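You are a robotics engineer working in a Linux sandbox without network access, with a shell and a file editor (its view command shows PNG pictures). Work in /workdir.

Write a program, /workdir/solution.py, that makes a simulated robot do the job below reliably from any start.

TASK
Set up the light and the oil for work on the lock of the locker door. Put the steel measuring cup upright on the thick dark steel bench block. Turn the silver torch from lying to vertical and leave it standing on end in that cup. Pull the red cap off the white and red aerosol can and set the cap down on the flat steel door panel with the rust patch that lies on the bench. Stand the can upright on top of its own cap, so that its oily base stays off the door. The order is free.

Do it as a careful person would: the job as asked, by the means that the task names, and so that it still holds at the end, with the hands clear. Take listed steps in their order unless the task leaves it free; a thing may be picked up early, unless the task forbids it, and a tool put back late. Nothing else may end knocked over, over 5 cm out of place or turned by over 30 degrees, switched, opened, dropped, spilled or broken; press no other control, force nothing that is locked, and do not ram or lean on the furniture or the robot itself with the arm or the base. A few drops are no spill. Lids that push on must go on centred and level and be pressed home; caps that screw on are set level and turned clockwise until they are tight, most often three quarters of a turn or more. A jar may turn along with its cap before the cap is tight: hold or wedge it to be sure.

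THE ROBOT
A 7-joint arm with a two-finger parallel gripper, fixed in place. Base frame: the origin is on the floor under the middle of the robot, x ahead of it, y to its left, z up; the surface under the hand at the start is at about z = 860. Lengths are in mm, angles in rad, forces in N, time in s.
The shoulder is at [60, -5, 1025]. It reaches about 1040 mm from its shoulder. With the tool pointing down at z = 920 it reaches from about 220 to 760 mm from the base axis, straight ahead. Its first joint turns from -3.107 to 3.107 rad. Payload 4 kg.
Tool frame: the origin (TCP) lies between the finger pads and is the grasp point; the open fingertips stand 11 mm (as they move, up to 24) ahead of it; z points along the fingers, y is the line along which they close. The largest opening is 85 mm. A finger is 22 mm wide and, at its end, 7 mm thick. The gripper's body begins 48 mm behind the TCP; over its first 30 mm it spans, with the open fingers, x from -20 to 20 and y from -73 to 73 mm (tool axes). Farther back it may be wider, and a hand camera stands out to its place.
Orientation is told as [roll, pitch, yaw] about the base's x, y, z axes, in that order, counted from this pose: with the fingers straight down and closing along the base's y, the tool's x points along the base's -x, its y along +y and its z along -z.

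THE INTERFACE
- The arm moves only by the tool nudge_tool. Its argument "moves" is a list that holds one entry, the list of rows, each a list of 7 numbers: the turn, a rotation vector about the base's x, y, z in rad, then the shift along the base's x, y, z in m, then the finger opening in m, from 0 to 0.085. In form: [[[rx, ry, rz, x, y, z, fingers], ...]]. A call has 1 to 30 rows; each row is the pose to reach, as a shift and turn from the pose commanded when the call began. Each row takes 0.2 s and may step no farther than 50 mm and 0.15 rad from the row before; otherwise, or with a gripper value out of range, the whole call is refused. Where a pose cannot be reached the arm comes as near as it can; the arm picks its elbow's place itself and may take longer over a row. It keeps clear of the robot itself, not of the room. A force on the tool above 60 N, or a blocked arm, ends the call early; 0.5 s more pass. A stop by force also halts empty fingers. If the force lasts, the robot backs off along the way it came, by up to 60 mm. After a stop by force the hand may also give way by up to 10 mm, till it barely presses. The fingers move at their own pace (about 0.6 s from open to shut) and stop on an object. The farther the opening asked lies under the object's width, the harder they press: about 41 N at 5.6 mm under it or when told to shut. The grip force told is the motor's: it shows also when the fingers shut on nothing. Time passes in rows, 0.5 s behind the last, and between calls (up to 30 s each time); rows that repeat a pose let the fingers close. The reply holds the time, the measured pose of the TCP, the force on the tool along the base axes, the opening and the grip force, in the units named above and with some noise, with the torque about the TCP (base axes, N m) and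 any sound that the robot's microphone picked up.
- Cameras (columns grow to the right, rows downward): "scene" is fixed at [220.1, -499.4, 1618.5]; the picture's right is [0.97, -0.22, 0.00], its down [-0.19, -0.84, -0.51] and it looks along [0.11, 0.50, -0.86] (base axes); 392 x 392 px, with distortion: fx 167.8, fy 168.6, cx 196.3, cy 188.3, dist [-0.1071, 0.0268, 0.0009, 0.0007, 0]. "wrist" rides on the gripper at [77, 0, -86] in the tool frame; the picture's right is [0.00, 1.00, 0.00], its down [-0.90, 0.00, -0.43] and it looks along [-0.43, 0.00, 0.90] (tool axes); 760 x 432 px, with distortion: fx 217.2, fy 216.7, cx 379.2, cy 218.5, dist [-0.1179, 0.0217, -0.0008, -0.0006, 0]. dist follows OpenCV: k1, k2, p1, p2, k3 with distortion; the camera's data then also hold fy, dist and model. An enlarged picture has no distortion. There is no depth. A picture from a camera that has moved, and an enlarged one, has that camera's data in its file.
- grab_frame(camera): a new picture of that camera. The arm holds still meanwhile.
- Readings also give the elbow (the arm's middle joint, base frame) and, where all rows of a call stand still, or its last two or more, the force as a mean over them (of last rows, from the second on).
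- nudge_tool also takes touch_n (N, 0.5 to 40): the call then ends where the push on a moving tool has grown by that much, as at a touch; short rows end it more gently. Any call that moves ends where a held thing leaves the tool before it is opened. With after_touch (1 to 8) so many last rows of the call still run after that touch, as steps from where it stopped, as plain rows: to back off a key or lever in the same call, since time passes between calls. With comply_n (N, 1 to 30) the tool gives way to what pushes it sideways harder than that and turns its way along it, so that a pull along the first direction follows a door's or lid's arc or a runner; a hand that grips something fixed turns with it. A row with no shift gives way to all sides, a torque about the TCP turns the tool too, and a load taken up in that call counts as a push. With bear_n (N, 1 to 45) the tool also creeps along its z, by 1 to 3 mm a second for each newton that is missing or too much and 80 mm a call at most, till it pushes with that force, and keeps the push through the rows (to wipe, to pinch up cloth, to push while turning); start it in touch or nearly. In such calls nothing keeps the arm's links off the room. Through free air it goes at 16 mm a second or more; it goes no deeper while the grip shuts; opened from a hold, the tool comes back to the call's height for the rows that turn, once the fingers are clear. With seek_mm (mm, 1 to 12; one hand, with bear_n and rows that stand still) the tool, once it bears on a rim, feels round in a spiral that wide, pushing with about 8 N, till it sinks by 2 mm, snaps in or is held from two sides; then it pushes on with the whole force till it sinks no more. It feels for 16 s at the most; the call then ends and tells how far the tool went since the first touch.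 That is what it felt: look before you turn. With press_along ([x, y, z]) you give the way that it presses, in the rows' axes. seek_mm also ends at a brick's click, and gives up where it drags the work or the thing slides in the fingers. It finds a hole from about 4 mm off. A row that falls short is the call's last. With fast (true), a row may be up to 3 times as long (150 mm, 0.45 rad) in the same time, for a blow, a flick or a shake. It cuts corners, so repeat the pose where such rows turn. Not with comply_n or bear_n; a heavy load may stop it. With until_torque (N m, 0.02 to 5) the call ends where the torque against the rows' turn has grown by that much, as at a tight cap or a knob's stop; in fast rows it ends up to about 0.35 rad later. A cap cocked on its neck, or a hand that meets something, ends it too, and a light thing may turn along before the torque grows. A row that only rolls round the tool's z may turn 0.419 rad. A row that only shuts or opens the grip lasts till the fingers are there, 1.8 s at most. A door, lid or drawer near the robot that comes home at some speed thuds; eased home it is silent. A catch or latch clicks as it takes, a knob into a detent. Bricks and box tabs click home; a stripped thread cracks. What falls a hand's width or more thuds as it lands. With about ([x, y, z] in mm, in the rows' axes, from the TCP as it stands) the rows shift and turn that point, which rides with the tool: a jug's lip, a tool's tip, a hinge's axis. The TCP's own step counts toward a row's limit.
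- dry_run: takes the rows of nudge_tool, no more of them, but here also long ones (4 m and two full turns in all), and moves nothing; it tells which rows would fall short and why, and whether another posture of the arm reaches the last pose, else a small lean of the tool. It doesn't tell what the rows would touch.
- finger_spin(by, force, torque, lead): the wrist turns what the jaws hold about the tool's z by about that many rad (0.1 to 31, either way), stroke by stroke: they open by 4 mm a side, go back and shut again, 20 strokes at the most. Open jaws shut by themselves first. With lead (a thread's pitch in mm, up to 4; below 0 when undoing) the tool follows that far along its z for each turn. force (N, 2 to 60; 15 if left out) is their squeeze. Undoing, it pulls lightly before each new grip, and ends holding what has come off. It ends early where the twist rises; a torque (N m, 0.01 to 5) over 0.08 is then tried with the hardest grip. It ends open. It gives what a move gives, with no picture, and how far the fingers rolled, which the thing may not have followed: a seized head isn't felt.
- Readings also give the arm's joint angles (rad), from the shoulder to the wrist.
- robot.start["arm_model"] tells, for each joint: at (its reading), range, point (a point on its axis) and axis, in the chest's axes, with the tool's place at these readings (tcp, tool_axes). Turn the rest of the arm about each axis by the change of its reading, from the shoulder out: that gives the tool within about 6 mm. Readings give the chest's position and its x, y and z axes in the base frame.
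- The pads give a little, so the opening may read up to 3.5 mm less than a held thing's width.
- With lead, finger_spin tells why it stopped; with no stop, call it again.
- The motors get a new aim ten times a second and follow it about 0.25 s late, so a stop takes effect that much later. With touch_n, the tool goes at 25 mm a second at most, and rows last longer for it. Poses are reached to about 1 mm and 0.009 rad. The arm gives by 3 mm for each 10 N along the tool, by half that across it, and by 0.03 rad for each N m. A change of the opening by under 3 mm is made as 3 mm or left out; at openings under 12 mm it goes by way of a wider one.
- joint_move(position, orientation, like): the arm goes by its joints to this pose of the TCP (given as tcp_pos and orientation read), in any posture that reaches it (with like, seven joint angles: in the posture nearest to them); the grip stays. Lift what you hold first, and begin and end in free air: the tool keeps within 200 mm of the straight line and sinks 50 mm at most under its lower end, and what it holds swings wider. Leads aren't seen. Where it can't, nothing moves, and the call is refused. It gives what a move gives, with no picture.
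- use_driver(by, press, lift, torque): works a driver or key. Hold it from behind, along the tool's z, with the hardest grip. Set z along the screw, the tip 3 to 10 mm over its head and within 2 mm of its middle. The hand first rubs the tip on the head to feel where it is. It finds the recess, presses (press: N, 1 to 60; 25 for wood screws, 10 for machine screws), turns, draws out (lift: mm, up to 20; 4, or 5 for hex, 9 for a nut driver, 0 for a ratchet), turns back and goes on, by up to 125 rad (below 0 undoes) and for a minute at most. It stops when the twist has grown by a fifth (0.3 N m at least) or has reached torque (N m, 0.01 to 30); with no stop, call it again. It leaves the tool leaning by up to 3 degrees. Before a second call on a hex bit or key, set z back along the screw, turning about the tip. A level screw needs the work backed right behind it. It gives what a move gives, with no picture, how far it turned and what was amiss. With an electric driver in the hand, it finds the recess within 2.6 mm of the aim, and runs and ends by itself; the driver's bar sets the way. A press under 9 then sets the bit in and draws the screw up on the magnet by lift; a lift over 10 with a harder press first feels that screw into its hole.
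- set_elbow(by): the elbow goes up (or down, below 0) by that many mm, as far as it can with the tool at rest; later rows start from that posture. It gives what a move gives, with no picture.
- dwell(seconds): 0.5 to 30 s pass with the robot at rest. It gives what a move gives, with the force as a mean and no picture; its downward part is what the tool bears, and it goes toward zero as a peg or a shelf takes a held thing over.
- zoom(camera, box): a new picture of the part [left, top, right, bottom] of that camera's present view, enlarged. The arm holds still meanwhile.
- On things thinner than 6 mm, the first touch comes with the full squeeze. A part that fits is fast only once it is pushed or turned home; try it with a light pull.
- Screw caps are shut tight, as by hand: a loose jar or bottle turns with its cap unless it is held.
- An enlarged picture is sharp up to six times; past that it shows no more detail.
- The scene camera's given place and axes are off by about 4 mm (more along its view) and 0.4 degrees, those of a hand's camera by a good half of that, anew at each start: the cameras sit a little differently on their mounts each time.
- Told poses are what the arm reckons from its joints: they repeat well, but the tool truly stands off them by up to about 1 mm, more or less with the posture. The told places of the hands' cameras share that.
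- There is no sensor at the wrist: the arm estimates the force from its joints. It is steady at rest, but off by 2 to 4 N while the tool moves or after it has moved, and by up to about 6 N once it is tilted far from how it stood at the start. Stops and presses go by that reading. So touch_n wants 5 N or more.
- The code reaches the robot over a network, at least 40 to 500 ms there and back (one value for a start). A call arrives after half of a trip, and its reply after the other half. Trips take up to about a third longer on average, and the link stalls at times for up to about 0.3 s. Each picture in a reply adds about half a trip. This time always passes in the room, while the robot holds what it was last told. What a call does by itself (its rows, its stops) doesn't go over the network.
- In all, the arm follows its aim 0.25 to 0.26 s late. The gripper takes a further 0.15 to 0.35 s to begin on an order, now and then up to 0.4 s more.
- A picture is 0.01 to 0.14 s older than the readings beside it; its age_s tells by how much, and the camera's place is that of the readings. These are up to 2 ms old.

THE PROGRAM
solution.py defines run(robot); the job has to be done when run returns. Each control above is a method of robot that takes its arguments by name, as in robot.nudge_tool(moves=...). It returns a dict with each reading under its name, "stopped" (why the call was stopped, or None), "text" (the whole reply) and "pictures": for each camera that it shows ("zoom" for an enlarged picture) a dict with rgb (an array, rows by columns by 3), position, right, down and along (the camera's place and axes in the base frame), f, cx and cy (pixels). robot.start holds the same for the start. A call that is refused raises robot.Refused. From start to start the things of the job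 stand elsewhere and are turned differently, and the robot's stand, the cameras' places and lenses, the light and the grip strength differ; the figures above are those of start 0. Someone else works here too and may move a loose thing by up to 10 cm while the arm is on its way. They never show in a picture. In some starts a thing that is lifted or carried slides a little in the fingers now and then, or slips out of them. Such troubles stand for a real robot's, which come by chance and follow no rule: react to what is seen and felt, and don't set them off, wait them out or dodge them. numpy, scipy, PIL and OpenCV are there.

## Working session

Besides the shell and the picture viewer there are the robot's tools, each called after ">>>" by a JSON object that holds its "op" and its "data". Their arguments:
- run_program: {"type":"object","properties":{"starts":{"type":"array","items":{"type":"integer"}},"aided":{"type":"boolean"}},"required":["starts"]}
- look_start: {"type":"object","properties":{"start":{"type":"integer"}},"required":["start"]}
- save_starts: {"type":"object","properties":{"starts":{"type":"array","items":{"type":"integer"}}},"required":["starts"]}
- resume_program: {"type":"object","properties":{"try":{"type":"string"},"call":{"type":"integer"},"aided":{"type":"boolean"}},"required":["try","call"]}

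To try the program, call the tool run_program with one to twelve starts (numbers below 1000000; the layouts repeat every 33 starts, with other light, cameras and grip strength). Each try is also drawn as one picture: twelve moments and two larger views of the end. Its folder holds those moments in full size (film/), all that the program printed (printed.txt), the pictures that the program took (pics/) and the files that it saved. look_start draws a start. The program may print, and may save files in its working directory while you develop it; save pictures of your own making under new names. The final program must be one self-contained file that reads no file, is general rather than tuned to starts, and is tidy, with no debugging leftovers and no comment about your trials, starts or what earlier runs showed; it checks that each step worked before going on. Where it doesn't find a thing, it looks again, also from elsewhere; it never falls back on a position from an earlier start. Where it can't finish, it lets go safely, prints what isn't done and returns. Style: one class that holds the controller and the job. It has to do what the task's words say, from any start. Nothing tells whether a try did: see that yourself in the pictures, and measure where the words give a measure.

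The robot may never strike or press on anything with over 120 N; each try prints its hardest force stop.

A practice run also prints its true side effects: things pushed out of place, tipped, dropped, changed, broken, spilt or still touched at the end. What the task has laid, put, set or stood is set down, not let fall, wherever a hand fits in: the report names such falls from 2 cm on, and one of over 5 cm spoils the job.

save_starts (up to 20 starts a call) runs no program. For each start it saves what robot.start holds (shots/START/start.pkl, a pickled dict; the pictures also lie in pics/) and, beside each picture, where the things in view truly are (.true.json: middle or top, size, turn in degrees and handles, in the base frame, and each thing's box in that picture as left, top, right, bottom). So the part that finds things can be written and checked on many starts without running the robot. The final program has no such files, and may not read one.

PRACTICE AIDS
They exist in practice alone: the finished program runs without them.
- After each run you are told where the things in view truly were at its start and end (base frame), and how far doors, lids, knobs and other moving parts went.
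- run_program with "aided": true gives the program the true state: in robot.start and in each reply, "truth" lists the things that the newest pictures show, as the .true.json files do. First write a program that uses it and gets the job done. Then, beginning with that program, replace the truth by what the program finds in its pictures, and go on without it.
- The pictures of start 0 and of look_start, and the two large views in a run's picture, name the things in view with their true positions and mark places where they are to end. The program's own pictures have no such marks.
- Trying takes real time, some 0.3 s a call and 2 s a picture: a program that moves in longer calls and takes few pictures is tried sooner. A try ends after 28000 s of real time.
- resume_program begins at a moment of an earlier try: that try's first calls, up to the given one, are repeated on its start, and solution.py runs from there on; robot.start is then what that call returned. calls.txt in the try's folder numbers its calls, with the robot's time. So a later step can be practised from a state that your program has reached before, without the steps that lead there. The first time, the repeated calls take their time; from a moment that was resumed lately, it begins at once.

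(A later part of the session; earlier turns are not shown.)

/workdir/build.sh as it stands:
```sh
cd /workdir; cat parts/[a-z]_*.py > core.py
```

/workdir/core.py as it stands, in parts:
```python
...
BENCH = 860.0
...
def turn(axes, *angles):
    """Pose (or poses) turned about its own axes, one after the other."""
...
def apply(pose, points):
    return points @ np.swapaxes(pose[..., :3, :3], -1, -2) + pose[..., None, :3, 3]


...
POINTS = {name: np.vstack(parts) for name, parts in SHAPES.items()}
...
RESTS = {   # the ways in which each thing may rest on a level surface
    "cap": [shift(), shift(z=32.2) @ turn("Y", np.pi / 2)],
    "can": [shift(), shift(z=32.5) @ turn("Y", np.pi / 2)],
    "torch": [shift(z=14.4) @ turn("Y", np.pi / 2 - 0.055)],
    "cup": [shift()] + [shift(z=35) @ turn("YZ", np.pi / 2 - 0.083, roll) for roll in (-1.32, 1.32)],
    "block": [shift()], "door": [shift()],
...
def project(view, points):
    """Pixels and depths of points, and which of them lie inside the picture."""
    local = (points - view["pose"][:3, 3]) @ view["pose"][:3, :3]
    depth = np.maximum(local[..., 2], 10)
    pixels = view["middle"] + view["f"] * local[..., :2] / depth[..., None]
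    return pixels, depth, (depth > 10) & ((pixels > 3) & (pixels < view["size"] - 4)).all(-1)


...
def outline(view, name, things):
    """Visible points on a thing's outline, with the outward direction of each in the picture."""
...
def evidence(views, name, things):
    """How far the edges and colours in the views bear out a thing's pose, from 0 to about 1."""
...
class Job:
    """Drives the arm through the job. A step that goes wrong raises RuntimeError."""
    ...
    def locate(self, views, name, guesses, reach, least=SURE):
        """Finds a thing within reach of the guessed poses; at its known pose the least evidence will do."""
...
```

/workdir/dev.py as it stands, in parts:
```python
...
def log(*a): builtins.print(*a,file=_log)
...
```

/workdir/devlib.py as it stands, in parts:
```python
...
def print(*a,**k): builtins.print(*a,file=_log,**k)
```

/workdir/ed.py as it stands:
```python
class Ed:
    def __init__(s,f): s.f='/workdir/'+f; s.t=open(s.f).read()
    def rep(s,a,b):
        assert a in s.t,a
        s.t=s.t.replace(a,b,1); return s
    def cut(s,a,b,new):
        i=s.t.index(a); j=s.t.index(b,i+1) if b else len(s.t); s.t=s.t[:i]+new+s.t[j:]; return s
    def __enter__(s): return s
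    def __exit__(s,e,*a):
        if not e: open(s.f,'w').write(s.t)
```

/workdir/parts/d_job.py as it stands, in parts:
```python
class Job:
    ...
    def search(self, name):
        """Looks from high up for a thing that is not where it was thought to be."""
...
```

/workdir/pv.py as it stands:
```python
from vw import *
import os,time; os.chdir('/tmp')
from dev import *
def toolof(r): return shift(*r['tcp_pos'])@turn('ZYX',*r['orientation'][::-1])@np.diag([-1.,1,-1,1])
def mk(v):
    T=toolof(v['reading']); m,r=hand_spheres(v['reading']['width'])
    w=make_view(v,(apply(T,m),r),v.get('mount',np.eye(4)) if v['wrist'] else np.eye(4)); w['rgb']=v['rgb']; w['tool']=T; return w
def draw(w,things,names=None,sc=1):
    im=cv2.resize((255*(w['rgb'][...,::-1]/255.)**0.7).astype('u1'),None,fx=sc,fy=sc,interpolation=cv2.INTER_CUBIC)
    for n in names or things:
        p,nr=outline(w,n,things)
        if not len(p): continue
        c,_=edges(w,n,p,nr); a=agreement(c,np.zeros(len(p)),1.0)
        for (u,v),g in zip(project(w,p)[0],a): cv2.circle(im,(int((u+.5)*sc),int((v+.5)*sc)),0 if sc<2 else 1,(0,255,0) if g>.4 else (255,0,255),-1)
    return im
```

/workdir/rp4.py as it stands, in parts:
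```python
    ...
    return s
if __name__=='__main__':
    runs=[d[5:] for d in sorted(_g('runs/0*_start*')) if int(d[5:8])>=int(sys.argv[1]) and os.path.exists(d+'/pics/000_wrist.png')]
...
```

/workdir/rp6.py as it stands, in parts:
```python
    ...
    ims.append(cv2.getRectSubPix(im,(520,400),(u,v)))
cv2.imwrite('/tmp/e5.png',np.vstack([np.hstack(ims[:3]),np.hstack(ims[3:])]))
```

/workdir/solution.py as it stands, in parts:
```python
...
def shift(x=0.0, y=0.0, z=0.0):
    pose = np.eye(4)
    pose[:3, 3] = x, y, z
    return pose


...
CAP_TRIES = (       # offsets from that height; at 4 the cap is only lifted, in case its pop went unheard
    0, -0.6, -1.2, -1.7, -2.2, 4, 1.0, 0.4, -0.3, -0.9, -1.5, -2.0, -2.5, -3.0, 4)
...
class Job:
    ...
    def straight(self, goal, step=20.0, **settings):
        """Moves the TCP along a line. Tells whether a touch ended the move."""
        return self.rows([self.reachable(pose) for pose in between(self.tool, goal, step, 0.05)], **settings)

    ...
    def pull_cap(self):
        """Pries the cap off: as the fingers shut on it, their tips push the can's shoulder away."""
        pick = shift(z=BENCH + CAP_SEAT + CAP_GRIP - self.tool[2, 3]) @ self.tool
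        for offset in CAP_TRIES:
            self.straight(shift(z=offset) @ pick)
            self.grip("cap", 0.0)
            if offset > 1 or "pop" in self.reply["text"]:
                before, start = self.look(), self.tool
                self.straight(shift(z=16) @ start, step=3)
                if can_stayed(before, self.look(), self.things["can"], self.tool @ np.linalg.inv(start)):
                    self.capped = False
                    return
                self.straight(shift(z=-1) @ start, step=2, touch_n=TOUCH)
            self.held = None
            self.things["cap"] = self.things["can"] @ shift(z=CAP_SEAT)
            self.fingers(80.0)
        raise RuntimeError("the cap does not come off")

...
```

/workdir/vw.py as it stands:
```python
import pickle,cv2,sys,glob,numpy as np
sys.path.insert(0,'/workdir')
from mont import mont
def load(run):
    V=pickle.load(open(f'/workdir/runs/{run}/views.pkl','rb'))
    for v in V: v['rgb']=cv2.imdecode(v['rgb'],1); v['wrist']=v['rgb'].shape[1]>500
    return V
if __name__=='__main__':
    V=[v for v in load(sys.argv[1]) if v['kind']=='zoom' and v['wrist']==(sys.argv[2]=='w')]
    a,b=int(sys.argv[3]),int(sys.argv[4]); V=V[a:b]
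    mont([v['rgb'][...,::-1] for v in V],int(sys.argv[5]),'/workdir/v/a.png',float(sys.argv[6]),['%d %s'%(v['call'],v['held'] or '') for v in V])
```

```bash
cd /workdir && grep -h "pop" runs/0[2-3]*/log.txt | awk '{print $(4),$(5),$(6)}' | sed 's/\[.*//' | sort | uniq -c; python3 - <<'EOF'
from ed import Ed
import glob
def where(s):
    return [f for f in sorted(glob.glob('parts/*.py')) if s in open(f).read()][0]
def rep(a,b):
    with Ed(where(a)) as e: e.rep(a,b)
rep('''        for offset in CAP_TRIES:
            self.straight(shift(z=offset) @ pick)
''','''        for offset in CAP_TRIES:
            if "pop" in self.reply["text"]:     # it came loose only as the fingers opened
                offset = CAP_TRIES[-1]
            self.straight(shift(z=offset) @ pick)
''')
EOF
sh build.sh; cp tipsol.py solution.py
```

```text
      2 pull_cap fingers 
     51 pull_cap grip fingers
```

>>> {"op": "run_program", "data": {"starts": [1,2,8,14,19,24], "aided": true}}

```text
start 1: the program ran to its end; ended at 552 s after 334 calls; force stops 0; side effects: none; picture: runs/037_start1/film.png
truly, at the start (base frame, mm): measuring cup middle [574.0, 85.0, 886.0], turned -159.0 degrees; steel bench block middle [227.0, 537.0, 885.0], turned -46.0 degrees; torch middle [751.0, -24.0, 882.0], turned 126.0 degrees; penetrating oil can middle [504.0, 237.0, 941.0], turned 72.0 degrees; locker box door panel middle [501.0, 539.0, 870.0], turned -47.0 degrees; lid middle [504.0, 237.0, 1013.0], turned 72.0 degrees
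truly, at the end (base frame, mm): measuring cup middle [239.0, 579.0, 936.0], turned 71.0 degrees; steel bench block middle [227.0, 537.0, 885.0], turned -46.0 degrees; torch middle [227.0, 537.0, 997.0], turned 138.0 degrees; penetrating oil can middle [502.0, 536.0, 1006.0], turned 136.0 degrees; locker box door panel middle [501.0, 539.0, 870.0], turned -47.0 degrees; lid middle [502.0, 537.0, 903.0], turned 91.0 degrees; locker box door stop middle [654.0, 594.0, 985.0], turned to 40.0 degrees (shut -45.0, open 60.0); spare locker key middle [597.0, 336.0, 862.0], turned 25.0 degrees; left fixing tab middle [744.0, 631.0, 1125.0], turned to 50.0 degrees (shut 0.0, open 60.0); hinge screw middle [686.0, 313.0, 865.0], turned -105.0 degrees; screw tray middle [697.0, 272.0, 869.0], turned -45.0 degrees; locker box hinge middle [840.0, 409.0, 985.0], turned to 0.0 degrees (shut 0.0, open 95.0); right fixing tab middle [907.0, 468.0, 1125.0], turned to 50.0 degrees (shut 0.0, open 60.0); steel locker box middle [840.0, 560.0, 987.0], turned -45.0 degrees
truly, parts that move: locker box hinge turns from 0 (shut) to 95 (open) degrees: 0 at the start, 0 to 0 on the way, 0 at the end; middle bench drawer slides from 0 (shut) to 320 (open) mm: 0 at the start, 0 to 0 on the way, 0 at the end; locker box door stop turns from -45 (shut) to 60 (open) degrees: 40 at the start, 40 to 40 on the way, 40 at the end; left bench drawer slides from 0 (shut) to 320 (open) mm: 0 at the start, 0 to 0 on the way, 0 at the end; locker box door lock barrel turns from 0 (shut) to 360 (open) degrees: -0 at the start, -0 to -0 on the way, 0 at the end; left fixing tab turns from 0 (shut) to 60 (open) degrees: 50 at the start, 50 to 50 on the way, 50 at the end; right fixing tab turns from 0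 (shut) to 60 (open) degrees: 50 at the start, 50 to 50 on the way, 50 at the end; bent end of the strip turns from 0 (shut) to 60 (open) degrees: 35 at the start, 35 to 35 on the way, 35 at the end
move: the cap does not come off
move: the cap does not come off

start 2: the program ran to its end; ended at 282 s after 163 calls; force stops 0; side effects: none; picture: runs/037_start2/film.png
truly, at the start (base frame, mm): measuring cup middle [511.0, 148.0, 886.0], turned -65.0 degrees; steel bench block middle [124.0, 544.0, 885.0], turned -118.0 degrees; torch middle [794.0, -176.0, 882.0], turned 44.0 degrees; penetrating oil can middle [409.0, 253.0, 941.0], turned -62.0 degrees; locker box door panel middle [466.0, 574.0, 870.0], turned -47.0 degrees; lid middle [409.0, 253.0, 1013.0], turned -62.0 degrees
truly, at the end (base frame, mm): measuring cup middle [131.0, 584.0, 936.0], turned 81.0 degrees; steel bench block middle [124.0, 544.0, 885.0], turned -118.0 degrees; torch middle [129.0, 544.0, 997.0], turned 149.0 degrees; penetrating oil can middle [489.0, 548.0, 1006.0], turned -2.0 degrees; locker box door panel middle [466.0, 574.0, 870.0], turned -47.0 degrees; lid middle [489.0, 548.0, 903.0], turned -59.0 degrees; locker box door stop middle [619.0, 630.0, 985.0], turned to 40.0 degrees (shut -45.0, open 60.0); left fixing tab middle [709.0, 666.0, 1125.0], turned to 50.0 degrees (shut 0.0, open 60.0); spare locker key middle [562.0, 371.0, 862.0], turned 25.0 degrees; locker box hinge middle [805.0, 444.0, 985.0], turned to 0.0 degrees (shut 0.0, open 95.0); hinge screw middle [651.0, 348.0, 865.0], turned -105.0 degrees; screw tray middle [661.0, 308.0, 869.0], turned -45.0 degrees; right fixing tab middle [871.0, 504.0, 1125.0], turned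 to 50.0 degrees (shut 0.0, open 60.0); steel locker box middle [805.0, 595.0, 987.0], turned -45.0 degrees; screwdriver middle [787.0, 213.0, 872.0], turned 35.0 degrees
truly, parts that move: locker box door stop turns from -45 (shut) to 60 (open) degrees: 40 at the start, 40 to 40 on the way, 40 at the end; middle bench drawer slides from 0 (shut) to 320 (open) mm: 0 at the start, 0 to 0 on the way, 0 at the end; left bench drawer slides from 0 (shut) to 320 (open) mm: 0 at the start, 0 to 0 on the way, 0 at the end; locker box hinge turns from 0 (shut) to 95 (open) degrees: 0 at the start, 0 to 0 on the way, 0 at the end; locker box door lock barrel turns from 0 (shut) to 360 (open) degrees: -0 at the start, -0 to -0 on the way, -0 at the end; left fixing tab turns from 0 (shut) to 60 (open) degrees: 50 at the start, 50 to 50 on the way, 50 at the end; vice jaw slides from 0 (shut) to 80 (open) mm: 0 at the start, 0 to 0 on the way, 0 at the end; vice screw bar turns from 0 (shut) to 200 (open) degrees: 0 at the start, 0 to 0 on the way, 0 at the end

start 8: the program ran to its end; ended at 303 s after 169 calls; force stops 0; side effects: none; picture: runs/037_start8/film.png
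truly, at the start (base frame, mm): measuring cup middle [486.0, -231.0, 886.0], turned 8.0 degrees; steel bench block middle [582.0, 323.0, 885.0], turned -112.0 degrees; torch middle [464.0, -513.0, 882.0], turned 114.0 degrees; penetrating oil can middle [446.0, -52.0, 941.0], turned 74.0 degrees; locker box door panel middle [785.0, 76.0, 870.0], turned -92.0 degrees; lid middle [446.0, -52.0, 1013.0], turned 74.0 degrees
truly, at the end (base frame, mm): measuring cup middle [618.0, 344.0, 936.0], turned 32.0 degrees; steel bench block middle [582.0, 323.0, 885.0], turned -112.0 degrees; torch middle [582.0, 321.0, 997.0], turned 83.0 degrees; penetrating oil can middle [758.0, 77.0, 1006.0], turned 151.0 degrees; locker box door panel middle [785.0, 76.0, 870.0], turned -92.0 degrees; lid middle [758.0, 78.0, 903.0], turned 93.0 degrees; locker box door stop middle [933.0, 8.0, 985.0], turned to 40.0 degrees (shut -45.0, open 60.0); spare locker key middle [710.0, -135.0, 862.0], turned -20.0 degrees; left fixing tab middle [1022.0, -30.0, 1125.0], turned to 50.0 degrees (shut 0.0, open 60.0); hinge screw middle [757.0, -214.0, 865.0], turned -150.0 degrees; screw tray middle [735.0, -250.0, 869.0], turned -90.0 degrees; locker box hinge middle [934.0, -255.0, 985.0], turned to 0.0 degrees (shut 0.0, open 95.0); right fixing tab middle [1022.0, -260.0, 1125.0], turned to 50.0 degrees (shut 0.0, open 60.0); steel locker box middle [1040.0, -148.0, 987.0], turned -90.0 degrees
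truly, parts that move: left bench drawer slides from 0 (shut) to 320 (open) mm: 0 at the start, 0 to 0 on the way, 0 at the end; middle bench drawer slides from 0 (shut) to 320 (open) mm: 0 at the start, 0 to 0 on the way, 0 at the end; locker box door stop turns from -45 (shut) to 60 (open) degrees: 40 at the start, 40 to 40 on the way, 40 at the end; left fixing tab turns from 0 (shut) to 60 (open) degrees: 50 at the start, 50 to 50 on the way, 50 at the end; locker box hinge turns from 0 (shut) to 95 (open) degrees: 0 at the start, 0 to 0 on the way, 0 at the end; locker box door lock barrel turns from 0 (shut) to 360 (open) degrees: -0 at the start, -0 to -0 on the way, 0 at the end; right bench drawer slides from 0 (shut) to 320 (open) mm: 0 at the start, 0 to 0 on the way, 0 at the end; right fixing tab turns from 0 (shut) to 60 (open) degrees: 50 at the start, 50 to 50 on the way, 50 at the end

start 14: the program ran to its end; ended at 412 s after 236 calls; force stops 0; side effects: none; picture: runs/037_start14/film.png
truly, at the start (base frame, mm): measuring cup middle [593.0, 157.0, 886.0], turned -57.0 degrees; steel bench block middle [269.0, 327.0, 885.0], turned -124.0 degrees; torch middle [798.0, -141.0, 882.0], turned 123.0 degrees; penetrating oil can middle [344.0, 204.0, 941.0], turned -23.0 degrees; locker box door panel middle [466.0, 574.0, 870.0], turned -47.0 degrees; lid middle [344.0, 204.0, 1013.0], turned -23.0 degrees
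truly, at the end (base frame, mm): measuring cup middle [281.0, 366.0, 936.0], turned 72.0 degrees; steel bench block middle [269.0, 327.0, 885.0], turned -124.0 degrees; torch middle [268.0, 326.0, 997.0], turned 139.0 degrees; penetrating oil can middle [489.0, 549.0, 1006.0], turned -57.0 degrees; locker box door panel middle [466.0, 574.0, 870.0], turned -47.0 degrees; lid middle [490.0, 549.0, 903.0], turned 7.0 degrees; locker box door stop middle [619.0, 630.0, 985.0], turned to 40.0 degrees (shut -45.0, open 60.0); left fixing tab middle [709.0, 667.0, 1125.0], turned to 50.0 degrees (shut 0.0, open 60.0); spare locker key middle [562.0, 371.0, 862.0], turned 25.0 degrees; locker box hinge middle [805.0, 445.0, 985.0], turned to 0.0 degrees (shut 0.0, open 95.0); screw tray middle [661.0, 308.0, 869.0], turned -45.0 degrees; right fixing tab middle [871.0, 504.0, 1125.0], turned to 50.0 degrees (shut 0.0, open 60.0); steel locker box middle [804.0, 596.0, 987.0], turned -45.0 degrees; screwdriver middle [787.0, 213.0, 872.0], turned 35.0 degrees
truly, parts that move: left bench drawer slides from 0 (shut) to 320 (open) mm: 0 at the start, 0 to 0 on the way, 0 at the end; locker box door stop turns from -45 (shut) to 60 (open) degrees: 40 at the start, 40 to 40 on the way, 40 at the end; locker box hinge turns from 0 (shut) to 95 (open) degrees: 0 at the start, 0 to 0 on the way, 0 at the end; left fixing tab turns from 0 (shut) to 60 (open) degrees: 50 at the start, 50 to 50 on the way, 50 at the end; locker box door lock barrel turns from 0 (shut) to 360 (open) degrees: -0 at the start, -0 to -0 on the way, 0 at the end; right fixing tab turns from 0 (shut) to 60 (open) degrees: 50 at the start, 50 to 50 on the way, 50 at the end; bent end of the strip turns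 from 0 (shut) to 60 (open) degrees: 35 at the start, 35 to 35 on the way, 35 at the end; vice jaw slides from 0 (shut) to 80 (open) mm: 0 at the start, 0 to 0 on the way, 0 at the end
move: the cup is not in its place

start 19: the program ran to its end; ended at 420 s after 204 calls; force stops 0; side effects: none; picture: runs/037_start19/film.png
truly, at the start (base frame, mm): measuring cup middle [393.0, 121.0, 886.0], turned 61.0 degrees; steel bench block middle [125.0, 385.0, 885.0], turned 161.0 degrees; torch middle [677.0, -163.0, 882.0], turned -10.0 degrees; penetrating oil can middle [360.0, 317.0, 941.0], turned -151.0 degrees; locker box door panel middle [395.0, 574.0, 870.0], turned -47.0 degrees; lid middle [360.0, 317.0, 1013.0], turned -151.0 degrees
truly, at the end (base frame, mm): measuring cup middle [123.0, 427.0, 936.0], turned 93.0 degrees; steel bench block middle [125.0, 385.0, 885.0], turned 161.0 degrees; torch middle [127.0, 384.0, 997.0], turned 167.0 degrees; penetrating oil can middle [396.0, 576.0, 1006.0], turned -117.0 degrees; locker box door panel middle [395.0, 574.0, 870.0], turned -47.0 degrees; lid middle [395.0, 575.0, 903.0], turned -142.0 degrees; locker box door stop middle [548.0, 630.0, 985.0], turned to 40.0 degrees (shut -45.0, open 60.0); left fixing tab middle [638.0, 667.0, 1125.0], turned to 50.0 degrees (shut 0.0, open 60.0); spare locker key middle [491.0, 371.0, 862.0], turned 25.0 degrees; locker box hinge middle [734.0, 445.0, 985.0], turned to 0.0 degrees (shut 0.0, open 95.0); screw tray middle [590.0, 308.0, 869.0], turned -45.0 degrees; right fixing tab middle [801.0, 504.0, 1125.0], turned to 50.0 degrees (shut 0.0, open 60.0); steel locker box middle [734.0, 596.0, 987.0], turned -45.0 degrees
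truly, parts that move: locker box door stop turns from -45 (shut) to 60 (open) degrees: 40 at the start, 40 to 40 on the way, 40 at the end; left fixing tab turns from 0 (shut) to 60 (open) degrees: 50 at the start, 50 to 50 on the way, 50 at the end; locker box hinge turns from 0 (shut) to 95 (open) degrees: 0 at the start, 0 to 0 on the way, 0 at the end; locker box door lock barrel turns from 0 (shut) to 360 (open) degrees: -0 at the start, -0 to -0 on the way, 0 at the end; right fixing tab turns from 0 (shut) to 60 (open) degrees: 50 at the start, 50 to 50 on the way, 50 at the end; vice jaw slides from 0 (shut) to 80 (open) mm: 0 at the start, 0 to 0 on the way, 0 at the end; vice screw bar turns from 0 (shut) to 200 (open) degrees: 0 at the start, 0 to 0 on the way, 0 at the end; bent end of the strip turns from 0 (shut) to 60 (open) degrees: 35 at the start, 35 to 35 on the way, 35 at the end
move: the can has left the fingers
move: the can has left the fingers

start 24: the program ran to its end; ended at 451 s after 142 calls; force stops 0; side effects: thinning cup tipped; picture: runs/037_start24/film.png
truly, at the start (base frame, mm): measuring cup middle [492.0, 110.0, 886.0], turned -57.0 degrees; steel bench block middle [172.0, 460.0, 885.0], turned -49.0 degrees; torch middle [716.0, -90.0, 882.0], turned -73.0 degrees; penetrating oil can middle [337.0, 350.0, 941.0], turned -106.0 degrees; locker box door panel middle [430.0, 610.0, 870.0], turned -47.0 degrees; lid middle [337.0, 350.0, 1013.0], turned -106.0 degrees
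truly, at the end (base frame, mm): measuring cup middle [437.0, 277.0, 887.0], turned 45.0 degrees; steel bench block middle [172.0, 460.0, 885.0], turned -49.0 degrees; torch middle [716.0, -90.0, 882.0], turned -73.0 degrees; penetrating oil can middle [409.0, 589.0, 1006.0], turned -140.0 degrees; locker box door panel middle [430.0, 610.0, 870.0], turned -47.0 degrees; lid middle [410.0, 590.0, 903.0], turned -113.0 degrees; locker box door stop middle [583.0, 665.0, 985.0], turned to 40.0 degrees (shut -45.0, open 60.0); spare locker key middle [527.0, 407.0, 862.0], turned 25.0 degrees; left fixing tab middle [673.0, 702.0, 1125.0], turned to 50.0 degrees (shut 0.0, open 60.0); screw tray middle [626.0, 343.0, 869.0], turned -45.0 degrees; locker box hinge middle [770.0, 480.0, 985.0], turned to 0.0 degrees (shut 0.0, open 95.0); right fixing tab middle [836.0, 539.0, 1125.0], turned to 50.0 degrees (shut 0.0, open 60.0); steel locker box middle [769.0, 631.0, 987.0], turned -45.0 degrees
truly, parts that move: locker box door stop turns from -45 (shut) to 60 (open) degrees: 40 at the start, 40 to 40 on the way, 40 at the end; left bench drawer slides from 0 (shut) to 320 (open) mm: 0 at the start, 0 to 0 on the way, 0 at the end; middle bench drawer slides from 0 (shut) to 320 (open) mm: 0 at the start, 0 to 0 on the way, 0 at the end; left fixing tab turns from 0 (shut) to 60 (open) degrees: 50 at the start, 50 to 50 on the way, 50 at the end; locker box door lock barrel turns from 0 (shut) to 360 (open) degrees: -0 at the start, -0 to -0 on the way, -0 at the end; locker box hinge turns from 0 (shut) to 95 (open) degrees: 0 at the start, 0 to 0 on the way, 0 at the end; right fixing tab turns from 0 (shut) to 60 (open) degrees: 50 at the start, 50 to 50 on the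 way, 50 at the end
move: the cup is nowhere to be seen
move: the cup is nowhere to be seen
move: the cup is nowhere to be seen
Not done: the cup does not stand on the block.
Not done: the torch does not stand on the cup.
```

```bash
cd /workdir && cp core_034.py solution.py; grep -H "TIP" runs/037_*/log.txt; for s in 1 2 8 14 19 24; do echo "== $s"; awk '/TIPPED/{f=1} f' runs/037_start$s/log.txt | grep -E "SEE.* cup|HAND.* cup|PRINT|MOVED cup" | sed -E 's/ q \[[^]]*\]//; s/, /,/g' | cut -c1-150 | head -24; done
```

```text
runs/037_start1/log.txt:TIPPED mouth 214 [533. 185. 897.] [-0.83  0.5  -0.25]
runs/037_start14/log.txt:TIPPED mouth 229 [458. 250. 897.] [-0.96  0.09 -0.25]
runs/037_start19/log.txt:TIPPED mouth 350 [339. 208. 897.] [ 0.47 -0.85 -0.25]
runs/037_start2/log.txt:TIPPED mouth 299 [304. 442. 897.] [ 0.06 -0.97 -0.25]
runs/037_start24/log.txt:TIPPED mouth 102 [408. 247. 897.] [ 0.69  0.68 -0.25]
runs/037_start8/log.txt:TIPPED mouth 178 [515.  29. 897.] [-0.04  0.97 -0.25]
== 1
  SEE take.search cup 0.30 m0.06 lying err [9.1,-4.8,-1.0] WRONG UNSEEN
  SEE take.search cup 0.44 m0.19 lying err [0.7,0.4,-0.6] 
  SEE take.approach cup 0.66 m0.28 lying err [-1.3,1.4,-0.6] 
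  SEE take.approach cup 0.59 m0.21 lying err [-0.8,1.2,-0.6] 
  SEE take.approach cup 0.49 m0.26 lying err [-0.5,0.9,-0.6] 
  HAND take cup 0.53 lying err [-1.0,-0.2,-1.3]
  HAND put.carry.go_to_see cup 0.57 err [0.5,1.8,1.0] -0
  HAND put cup 0.49 err [1.7,1.3,2.1] 0
  HAND put cup 0.50 err [1.4,1.2,2.6] 1
  HAND put cup 0.52 err [1.6,1.0,2.4] 0
  SEE put.check cup 0.47 m0.08 err [0.5,1.7,0.0] 1 
  SEE put.carry cup 0.41 m0.02 err [1.6,-0.5,0.0] -0 
  SEE put cup 0.36 m0.00 err [1.6,-0.5,0.0] -0 
  SEE put.check cup 0.34 m0.01 err [1.6,-0.5,0.0] -0 
== 2
  SEE take.search cup 0.33 m0.06 lying err [-75.4,49.6,-1.0] WRONG UNSEEN
  SEE take.search cup 0.52 m0.28 lying err [-0.4,-11.0,-0.6] WRONG 
  SEE take.approach cup 0.60 m0.18 lying err [-0.8,-0.8,-0.6] 
  SEE take.approach cup 0.49 m0.14 lying err [-0.8,-0.8,-0.6] 
  SEE take.approach cup 0.34 m0.16 lying err [-0.8,-0.8,-0.6] 
  HAND take cup 0.40 lying err [0.1,-1.3,-0.4]
  HAND put.carry.go_to_see cup 0.49 err [-0.1,1.2,0.5] 1
  HAND put cup 0.45 err [0.9,0.9,-0.1] 1
  HAND put cup 0.46 err [0.9,1.2,-0.0] 1
  HAND put cup 0.44 err [0.7,0.9,0.9] 1
  SEE put.check cup 0.51 m0.09 err [0.5,2.0,0.0] -0 
  SEE put.carry cup 0.42 m0.06 err [1.4,3.7,0.0] -1 
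  SEE put.check cup 0.36 m0.07 err [1.4,3.7,0.0] -1 
== 8
  SEE take.search cup 0.47 m0.01 lying err [-0.2,0.8,-0.6] 
  SEE take.approach cup 0.60 m0.18 lying err [1.2,1.5,-0.6] 
  SEE take.approach cup 0.56 m0.22 lying err [0.2,1.3,-0.6] 
  SEE take.approach cup 0.43 m0.17 lying err [0.6,1.2,-0.6] 
  HAND take cup 0.37 lying err [-0.1,0.2,-0.5]
  HAND put.carry.go_to_see cup 0.48 err [1.2,-2.0,-0.3] 0
  HAND put cup 0.44 err [0.4,-2.2,-1.4] 1
  HAND put cup 0.45 err [0.9,-2.0,-0.3] 0
  HAND put cup 0.44 err [0.9,-1.8,0.0] 1
  SEE put.check cup 0.42 m0.06 err [0.9,-1.6,0.0] -0 
  SEE put.carry cup 0.37 m0.15 err [0.5,-1.8,0.0] -0 
  SEE put cup 0.31 m0.01 err [0.5,-1.8,0.0] -0 
  SEE put.check cup 0.34 m0.01 err [0.5,-1.8,0.0] -0 
== 14
  SEE take.search cup 0.36 m0.00 lying err [32.3,-42.0,-0.6] WRONG 
  SEE take.approach cup 0.31 m0.01 lying err [32.3,-42.0,-0.6] WRONG 
  SEE take.approach cup 0.35 m0.03 lying err [32.3,-42.0,-0.6] WRONG 
  SEE take.approach cup 0.37 m0.03 lying err [30.7,-44.7,-0.6] WRONG 
  SEE take.approach cup 0.49 m0.20 lying err [76.8,-11.2,-0.6] WRONG 
  SEE take.approach.search cup 0.36 m0.01 lying err [30.3,-41.5,-0.6] WRONG 
  SEE take.approach cup 0.30 m0.03 lying err [30.3,-41.5,-0.6] WRONG 
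  SEE take.approach cup 0.34 m0.01 lying err [30.3,-41.5,-0.6] WRONG 
  SEE take.approach cup 0.41 m0.09 lying err [30.2,-44.9,-0.6] WRONG 
149 t260 take grip fingers [457,255,898.9] F [0,1,5] w 54.5 20   MOVED cup [5,1,1] dy-6 t82
  HAND take cup 0.09 lying err [26.3,-41.6,1.0] WRONG
  HAND put.carry.go_to_see cup 0.27 lying err [6.3,38.1,-35.9] WRONG
  HAND put cup 0.32 lying err [11.6,37.9,-32.8] WRONG
  HAND put cup 0.29 lying err [9.9,41.1,-30.0] WRONG
  HAND put cup 0.28 lying err [8.5,42.4,-32.7] WRONG
  HAND put cup 0.29 lying err [10.3,41.7,-33.5] WRONG
167 t281 put release fingers [261,320,952.7] F [1,-1,1] w 85.2 0   MOVED cup [140,-70,-101] dy83 t13
168 t284 put release straight [205,350,1030.3] F [2,1,2] w 85.2 0   MOVED cup [-7,-4,0] dy-2 t0
  SEE put.check cup 0.22 m0.15 err [-121.1,115.1,50.0] 3 WRONG UNSEEN
  SEE put.check cup 0.11 m0.00 err [-121.1,115.1,50.0] 3 WRONG UNSEEN
  SEE put.check.search cup 0.77 m0.24 err [0.3,0.9,0.0] 0 
PRINT move: the cup is not in its place
  SEE take.search cup 0.79 m0.22 err [-0.6,0.5,0.0] -0 
  SEE take.approach cup 0.81 m0.08 err [-0.1,0.8,0.0] -0 
== 19
  SEE take.search cup 0.50 m0.12 lying err [-1.3,-0.3,-0.6] 
  SEE take.approach cup 0.53 m0.26 lying err [0.2,-1.0,-0.6] 
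  SEE take.approach cup 0.49 m0.19 lying err [-0.1,-0.6,-0.6] 
  SEE take.approach cup 0.28 m0.08 lying err [-0.1,-0.6,-0.6] 
  HAND take cup 0.30 lying err [0.2,-0.4,0.0]
  HAND put.carry.go_to_see cup 0.54 err [0.3,0.9,0.6] 0
  HAND put cup 0.56 err [1.0,0.4,1.3] 1
  HAND put cup 0.57 err [1.2,0.5,1.1] 1
  HAND put cup 0.55 err [1.0,0.5,1.6] 1
  SEE put.check cup 0.51 m0.19 err [-0.8,0.2,0.0] 1 
  SEE put.carry cup 0.39 m0.11 err [1.4,-0.5,0.0] 1 
  SEE put.check cup 0.47 m0.19 err [0.7,0.7,0.0] 1 
== 24
  SEE take.search cup 0.29 m0.02 lying err [5.8,22.4,-1.0] WRONG UNSEEN
  SEE take.search cup 0.24 m0.01 lying err [5.8,22.4,-1.0] WRONG UNSEEN
  SEE take.search cup 0.23 m0.01 lying err [5.8,22.4,-1.0] WRONG UNSEEN
  SEE take.search cup 0.25 m0.04 lying err [5.8,22.4,-1.0] WRONG UNSEEN
PRINT move: the cup is nowhere to be seen
  SEE take.search cup 0.26 m0.01 lying err [5.8,22.4,-1.0] WRONG UNSEEN
  SEE take.search cup 0.28 m0.00 lying err [5.8,22.4,-1.0] WRONG UNSEEN
  SEE take.search cup 0.28 m0.00 lying err [5.8,22.4,-1.0] WRONG UNSEEN
  SEE take.search cup 0.25 m0.02 lying err [5.8,22.4,-1.0] WRONG UNSEEN
PRINT move: the cup is nowhere to be seen
  SEE take.search cup 0.35 m0.02 lying err [5.8,22.4,-1.0] WRONG UNSEEN
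  SEE take.search cup 0.30 m0.02 lying err [5.8,22.4,-1.0] WRONG UNSEEN
  SEE take.search cup 0.30 m0.02 lying err [5.8,22.4,-1.0] WRONG UNSEEN
  SEE take.search cup 0.30 m0.04 lying err [5.8,22.4,-1.0] WRONG UNSEEN
PRINT move: the cup is nowhere to be seen
PRINT Not done: the cup does not stand on the block.
PRINT Not done: the torch does not stand on the cup.
```

```bash
cd /workdir && grep -E "pull_cap grip fingers|pop|PRINT|SEE.* cap" runs/037_start1/log.txt | sed -E 's/ q \[[^]]*\]//; s/, /,/g; s/ke pull_cap grip fingers//' | cut -c1-120 | head -70
```

```text
  SEE survey cap 0.98 m0.97 err [1.4,0.3,0.0] 0 
  SEE take.approach cap 0.92 m0.92 err [1.3,-0.0,0.0] 0 
  SEE take.approach cap 0.94 m0.93 err [1.0,-0.1,0.0] 0 
  SEE take.approach cap 0.79 m0.78 err [1.2,0.1,0.0] 0 
20 t38  [505,237,1005.8] F [-2,1,2] w 66.0 21  
23 t42  [505,236,1006.1] F [-2,1,1] w 66.0 21  
26 t46  [506,237,1004.7] F [-1,0,1] w 66.0 21  
29 t50  [506,237,1005.6] F [-1,0,4] w 66.0 21   MOVED can [3,-5,0] dy0 t1 MOVED cap [4,-6,0] dy0 t1
32 t54  [505,237,1004.9] F [-2,1,3] w 66.0 20  
35 t59  [505,237,1010.6] F [-1,1,1] w 66.0 21  
42 t68  [506,237,1007.3] F [-1,1,2] w 66.0 21  
45 t72  [506,237,1006.3] F [0,1,1] w 66.0 21  
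48 t76  [506,237,1006.3] F [-1,2,1] w 66.0 21  
51 t81  [506,237,1005.4] F [-1,1,2] w 66.0 21  
54 t85  [505,236,1005.0] F [0,0,4] w 66.0 21  
57 t90  [506,236,1004.3] F [-1,0,1] w 66.0 21  
60 t94  [506,237,1003.3] F [0,1,2] w 66.0 20  
63 t98  [506,237,1003.4] F [-1,1,1] w 66.0 21  
66 t102  [506,236,1010.7] F [-1,-1,1] w 66.0 21  
PRINT move: the cap does not come off
  SEE take.search cap 1.00 m0.99 err [0.2,0.6,1.0] 0 
  SEE take.approach cap 0.91 m0.91 err [0.8,0.5,1.0] 0 
  SEE take.approach cap 0.94 m0.94 err [0.8,0.0,1.0] 0 
  SEE take.approach cap 0.83 m0.82 err [0.5,0.3,1.0] 0 
89 t134  [506,236,1006.5] F [-2,0,1] w 66.0 20  
92 t138  [506,236,1005.4] F [-2,1,2] w 66.0 20  
95 t142  [505,236,1005.5] F [-1,0,1] w 66.0 21  
98 t146  [506,236,1004.6] F [-2,1,0] w 66.0 21  
101 t150  [505,235,1005.1] F [0,-1,3] w 66.0 20   MOVED can [-3,8,-1] dy0 t1 MOVED cap [-2,6,-1] dy0 t1
104 t155  [506,235,1010.4] F [0,0,3] w 66.0 21   MOVED can [-2,3,0] dy0 t1 MOVED cap [-2,4,1] dy0 t1
111 t164  [506,235,1008.6] F [0,-1,3] w 66.0 21   MOVED cap [-2,3,1] dy0 t1
114 t169  [505,235,1007.6] F [0,-2,3] w 66.0 21   MOVED cap [-2,3,1] dy0 t1
117 t173  [506,236,1006.5] F [-1,0,1] w 66.0 21   MOVED can [-1,3,0] dy0 t0 MOVED cap [-2,3,0] dy0 t0
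120 t177  [505,236,1005.6] F [0,0,3] w 66.0 20  
123 t182  [506,236,1004.3] F [-1,0,1] w 66.0 21  
126 t186  [504,235,1003.7] F [0,0,1] w 66.0 21   MOVED can [-6,9,-2] dy0 t0 MOVED cap [-3,5,-2] dy0 t0
129 t191  [506,236,1004.1] F [0,2,1] w 66.0 21  
132 t195  [506,235,1004.3] F [-1,0,1] w 66.0 21   MOVED can [-4,8,-1] dy0 t1 MOVED cap [-3,7,0] dy0 t1
135 t199  [505,235,1010.8] F [-1,1,3] w 66.0 21   MOVED can [4,-8,-1] dy0 t0 MOVED cap [3,-6,-1] dy0 t0
PRINT move: the cap does not come off
  SEE take.search cap 0.99 m0.98 err [0.3,0.6,1.0] 0 
  SEE take.approach cap 0.92 m0.91 err [1.3,0.4,1.0] 0 
  SEE take.approach cap 0.94 m0.93 err [1.6,0.6,1.0] 0 
  SEE take.approach cap 0.82 m0.81 err [0.7,0.7,1.0] 0 
158 t230  [504,234,1006.7] F [-2,0,1] w 66.0 21  
161 t235  [504,235,1006.0] F [-1,0,4] w 66.0 21  
164 t239  [504,234,1004.5] F [-1,0,1] w 66.0 21  
167 t244  [505,234,1004.5] F [-1,0,1] w 66.0 21   MOVED can [4,-8,-2] dy0 t1 MOVED cap [2,-5,-1] dy0 t1
170 t248  [504,234,1004.5] F [-1,2,2] w 65.5 21  
173 t252  [504,234,1009.5] F [-1,0,1] w 65.5 20  
180 t261  [504,234,1007.5] F [-1,0,1] w 65.5 20  
183 t266  [504,234,1006.6] F [-1,0,2] w 65.5 21  
186 t270  [504,235,1006.2] F [-1,0,0] w 65.5 20   heard: pop
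  SEE put.check cap 0.53 m0.53 err [0.7,0.1,0.0] 0 
  SEE put.carry cap 0.57 m0.48 err [-0.9,-0.5,0.0] 0 
  SEE put cap 0.58 m0.42 err [-1.0,-0.5,0.0] 0 
  SEE put.check cap 0.60 m0.51 err [0.1,-0.8,0.0] 0 
  SEE inspect.check cap 0.71 m0.57 err [0.3,-0.2,0.0] 0 
```

```bash
cd /workdir && cat > rp8.py <<'EOF'
from pv import *
import re
def lying(run):
    L=open('/workdir/runs/%s/log.txt'%run).read().split('\n'); i=[k for k,l in enumerate(L) if l.startswith('TIPPED')][0]
    c0=max(int(l.split()[0]) for l in L[:i] if l[:1].isdigit())
    V=[v for v in load(run) if v['wrist'] and v['kind']=='zoom' and v['call']>=c0]
    G=V[0]['things']['cup']; out=[]
    for v in V[1:]:
        if v['held']: break
        out.append(v)
    t=[v['truth']['cup'] for v in out if 'cup' in v['truth']][0]
    # the true pose from the box middle and the handle's heading
    best=None
    for rest in RESTS['cup'][1:]:
        P=turn('Z',np.radians(t['yaw'])-np.arctan2(rest[1,0],rest[0,0]))@rest
        P=shift(*(np.array(t['centre'][:2])-(P@[43.5,0,26,1])[:2]),BENCH)@P
        if best is None or P[:3,2]@G[:3,2]>best[:3,2]@G[:3,2]: best=P
    return out,best
if __name__=='__main__':
    rows=[]
    for run in sys.argv[1:]:
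        V,P=lying(run); ims=[]
        for v in V[:6]:
            w=mk(v); th={**v['things'],'cup':P}; im=draw(w,th,['cup'],1); im=(255*(w['rgb'][...,::-1]/255.)**0.7).astype('u1')
            px,d,_=project(w,(P@[30,0,26,1])[None,:3]); r=int(w['f']*95/d[0])
            c=cv2.resize(cv2.getRectSubPix(im,(2*r,2*r),tuple(map(float,px[0]))),(266,266),interpolation=cv2.INTER_CUBIC)
            p,_=outline(w,'cup',th)
            for u in (project(w,p)[0]-px[0])*133/r+133: cv2.circle(c,(int(u[0]),int(u[1])),0,(0,255,0),-1)
            cv2.putText(c,'%s %d %.2f'%(run[9:],v['call'],evidence([w],'cup',th)),(4,14),0,.45,(0,255,255)); ims.append(c)
        rows.append(np.hstack(ims+[ims[0]*0]*(6-len(ims))))
    cv2.imwrite('/tmp/e5.png',np.vstack(rows))
EOF
python3 rp8.py 037_start1 037_start2 037_start8 037_start14 037_start24
```

```text
(no output)
```

View /tmp/e5.png

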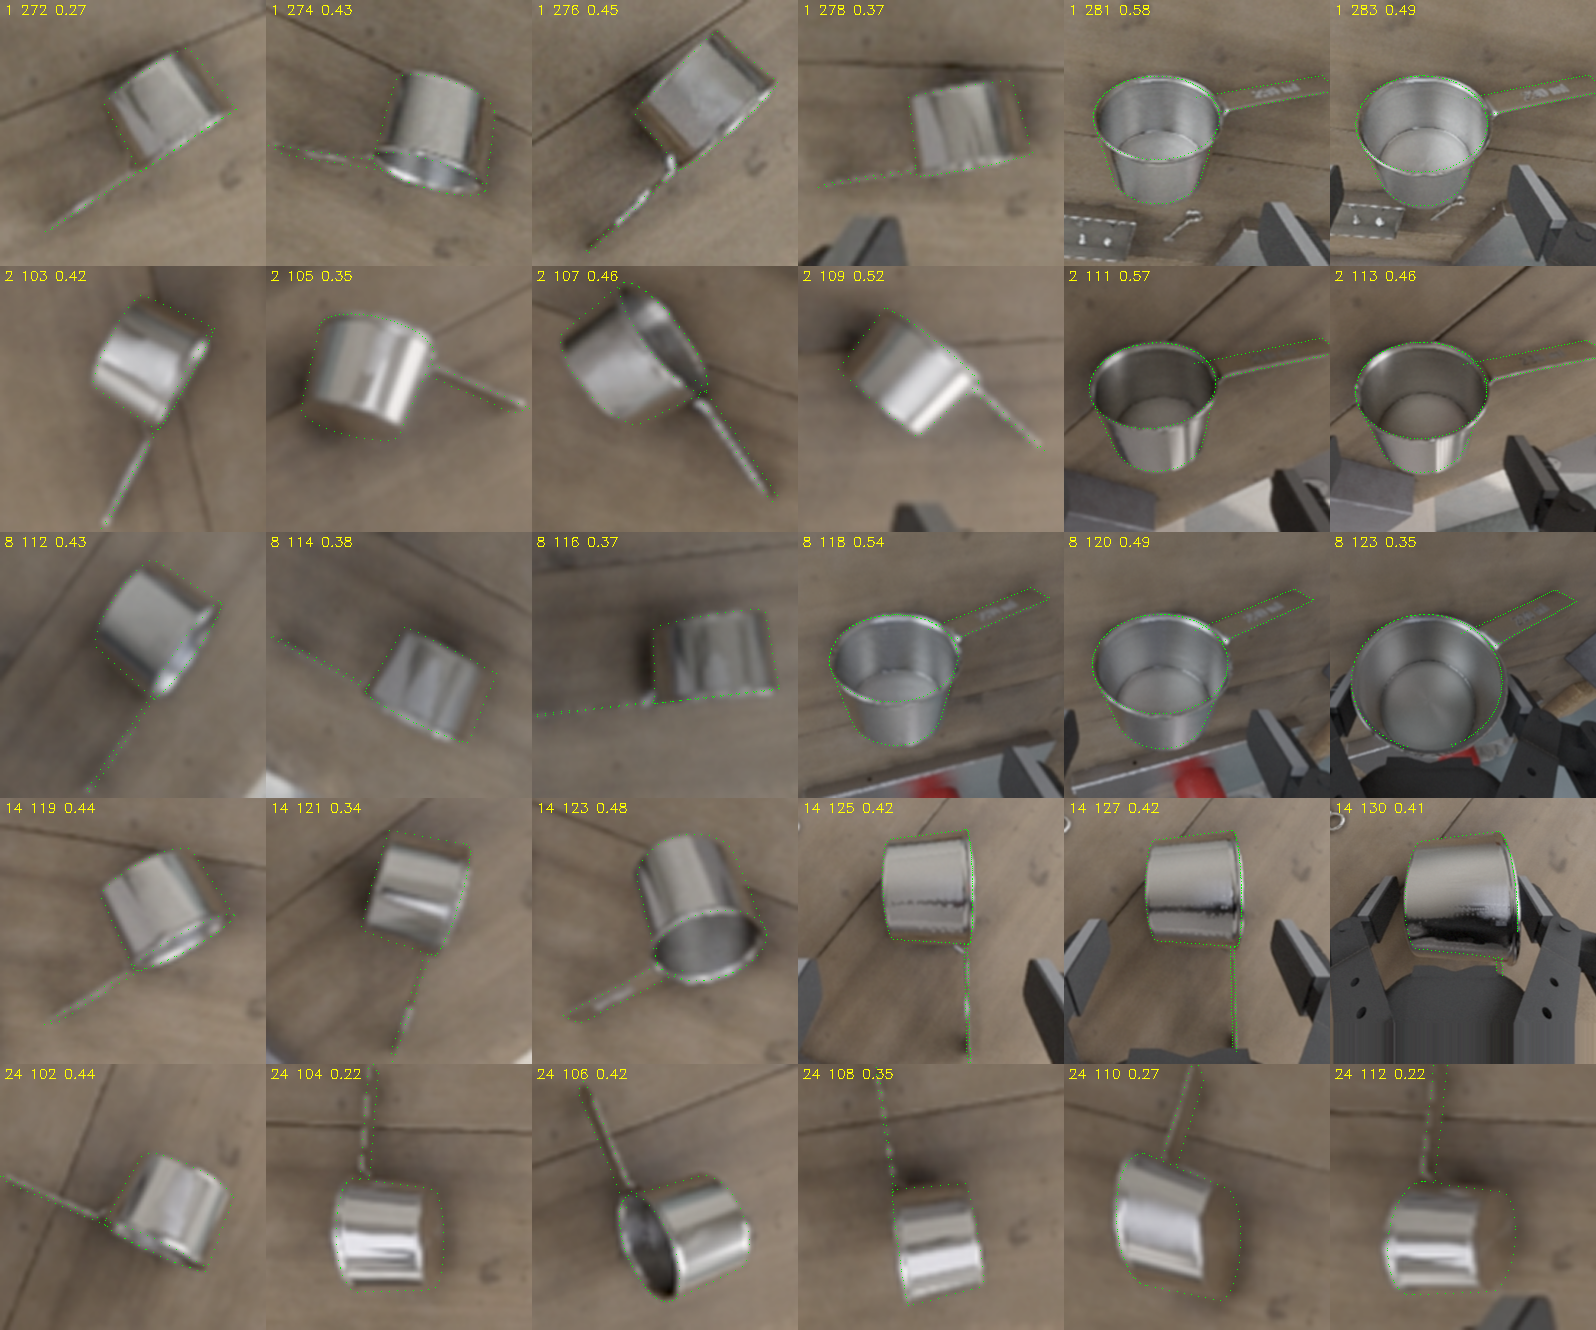

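```bash
cd /workdir && python3 - <<'EOF'
import glob,re,collections
R=collections.defaultdict(list)
for f in sorted(glob.glob('runs/0*_start*/log.txt')):
    L=open(f).read().split('\n'); n=0; z=None; g=None
    for l in L:
        if 'pull_cap grip fingers' in l:
            n+=1; z=re.search(r', ([\d.]+)\] q',l)[1]; g=re.search(r' w [\d.]+ (\d+)',l)[1]
        if 'pop' in l and n: R[int(f.split('start')[1].split('/')[0])].append('%d@%s/g%s'%(n,z[2:],g)); break
    else:
        if n: R[int(f.split('start')[1].split('/')[0])].append('%dnone/g%s'%(n,g))
for s in sorted(R): print(s,*R[s])
EOF
for s in 1003 1004 1005 1006 1007 1009 1010 1012 1015 1017 1020 1025; do ls runs/034_start$s/pics/*zoom.png | sed -n 9,10p | xargs -n1 basename | tr '\n' ' '; done
```

```text
0 7@06.9/g41 1@06.9/g41
1 5@06.2/g21 10@04.8/g20 39@06.2/g20
2 1@06.9/g35 1@07.3/g34 2@07.3/g34 1@07.5/g34
3 2@06.8/g29 1@07.2/g29
4 1@08.1/g37 1@08.3/g37
5 1@07.0/g33 1@07.2/g33 1@07.1/g32
6 2@06.6/g28
7 2@06.4/g43 1@06.6/g43
8 4@05.2/g27 3@05.9/g27 3@05.7/g28
9 1@07.9/g44
10 1@07.1/g40 1@06.4/g40
11 1@07.8/g30
12 2@06.5/g23
13 1@06.5/g35
14 1@07.4/g42 1@06.9/g40 3@06.8/g41
15 1@06.6/g22
16 5@05.2/g39
17 1@06.8/g26
18 2@06.7/g40
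19 4@06.4/g20 3@06.4/g20 2@06.5/g21
20 3@06.7/g40
21 2@06.7/g40
22 1@07.2/g44
23 2@06.6/g23
24 2@06.9/g36 1@07.4/g36
25 2@07.3/g34
30 14@07.3/g22 2@06.5/g21
126 1@06.8/g43
159 1@07.8/g26
161 2@06.8/g26
166 23@05.4/g41 4@05.7/g41
168 1@07.1/g25
169 1@07.2/g28
170 5@06.6/g39
172 2@06.1/g22
175 2@06.0/g20
176 2@07.0/g38
177 2@06.9/g32
021_zoom.png 029_zoom.png 021_zoom.png 025_zoom.png 021_zoom.png 029_zoom.png 021_zoom.png 029_zoom.png 021_zoom.png 029_zoom.png 021_zoom.png 025_zoom.png 021_zoom.png 044_zoom.png 021_zoom.png 029_zoom.png 022_zoom.png 047_zoom.png 021_zoom.png 033_zoom.png 021_zoom.png 025_zoom.png 021_zoom.png 025_zoom.png 
```

```bash
cd /workdir && cat > rp9.py <<'EOF'
import os; os.environ['OMP_NUM_THREADS']=os.environ['OPENBLAS_NUM_THREADS']='1'
from rp8 import *
import core; cv2.setNumThreads(1)
from multiprocessing import Pool
class Fake: start={'tcp_pos':[400,0,1200],'orientation':[0,0,0],'width':85}
def one(run):
    V,P=lying(run); high=[v for v in V if v['reading']['tcp_pos'][2]>1200][:6]; near=[v for v in V if v['reading']['tcp_pos'][2]<1100][:1]
    W=[mk(v) for v in high]; th=dict(high[0]['things']); s=run[9:]
    def bad(p): return np.linalg.norm(apply(p,POINTS['cup'])-apply(P,POINTS['cup']),axis=1).max()>25
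    for n in range(3,len(W)+1):
        job=Job(Fake()); job.things=dict(th); job.capped=False; job.lost={'cup'}
        below=shift(*th['cup'][:2,3],BENCH); REC.clear()
        ok=job.locate(W[:n],'cup',[below@r for r in RESTS['cup']],350)
        good=max([x for x,_,p in REC if not bad(p)],default=0); wrong=max([x for x,_,p in REC if bad(p)],default=0)
        s+=' | %d %s true%.2f got%.2f wrong%.2f'%(n,'--' if not ok else 'BAD' if bad(job.things['cup']) else 'ok',core.evidence(W[:n],'cup',{**th,'cup':P}),good,wrong)
        if ok: break
    return s
if __name__=='__main__':
    with Pool(2) as Q:
        for s in Q.imap(one,sys.argv[1:] or ['037_start%d'%k for k in (1,2,8,14,19,24)]): print(s,flush=True)
EOF
python3 rp9.py
```

```text
1 | 3 -- true0.43 got0.00 wrong0.30 | 4 ok true0.43 got0.44 wrong0.25
2 | 3 -- true0.47 got0.00 wrong0.26 | 4 ok true0.51 got0.52 wrong0.23
8 | 3 ok true0.44 got0.47 wrong0.46
14 | 3 BAD true0.49 got0.00 wrong0.36
19 | 3 ok true0.48 got0.50 wrong0.38
24 | 3 -- true0.40 got0.00 wrong0.29 | 4 -- true0.41 got0.00 wrong0.24 | 5 -- true0.39 got0.00 wrong0.23 | 6 -- true0.37 got0.00 wrong0.25
```

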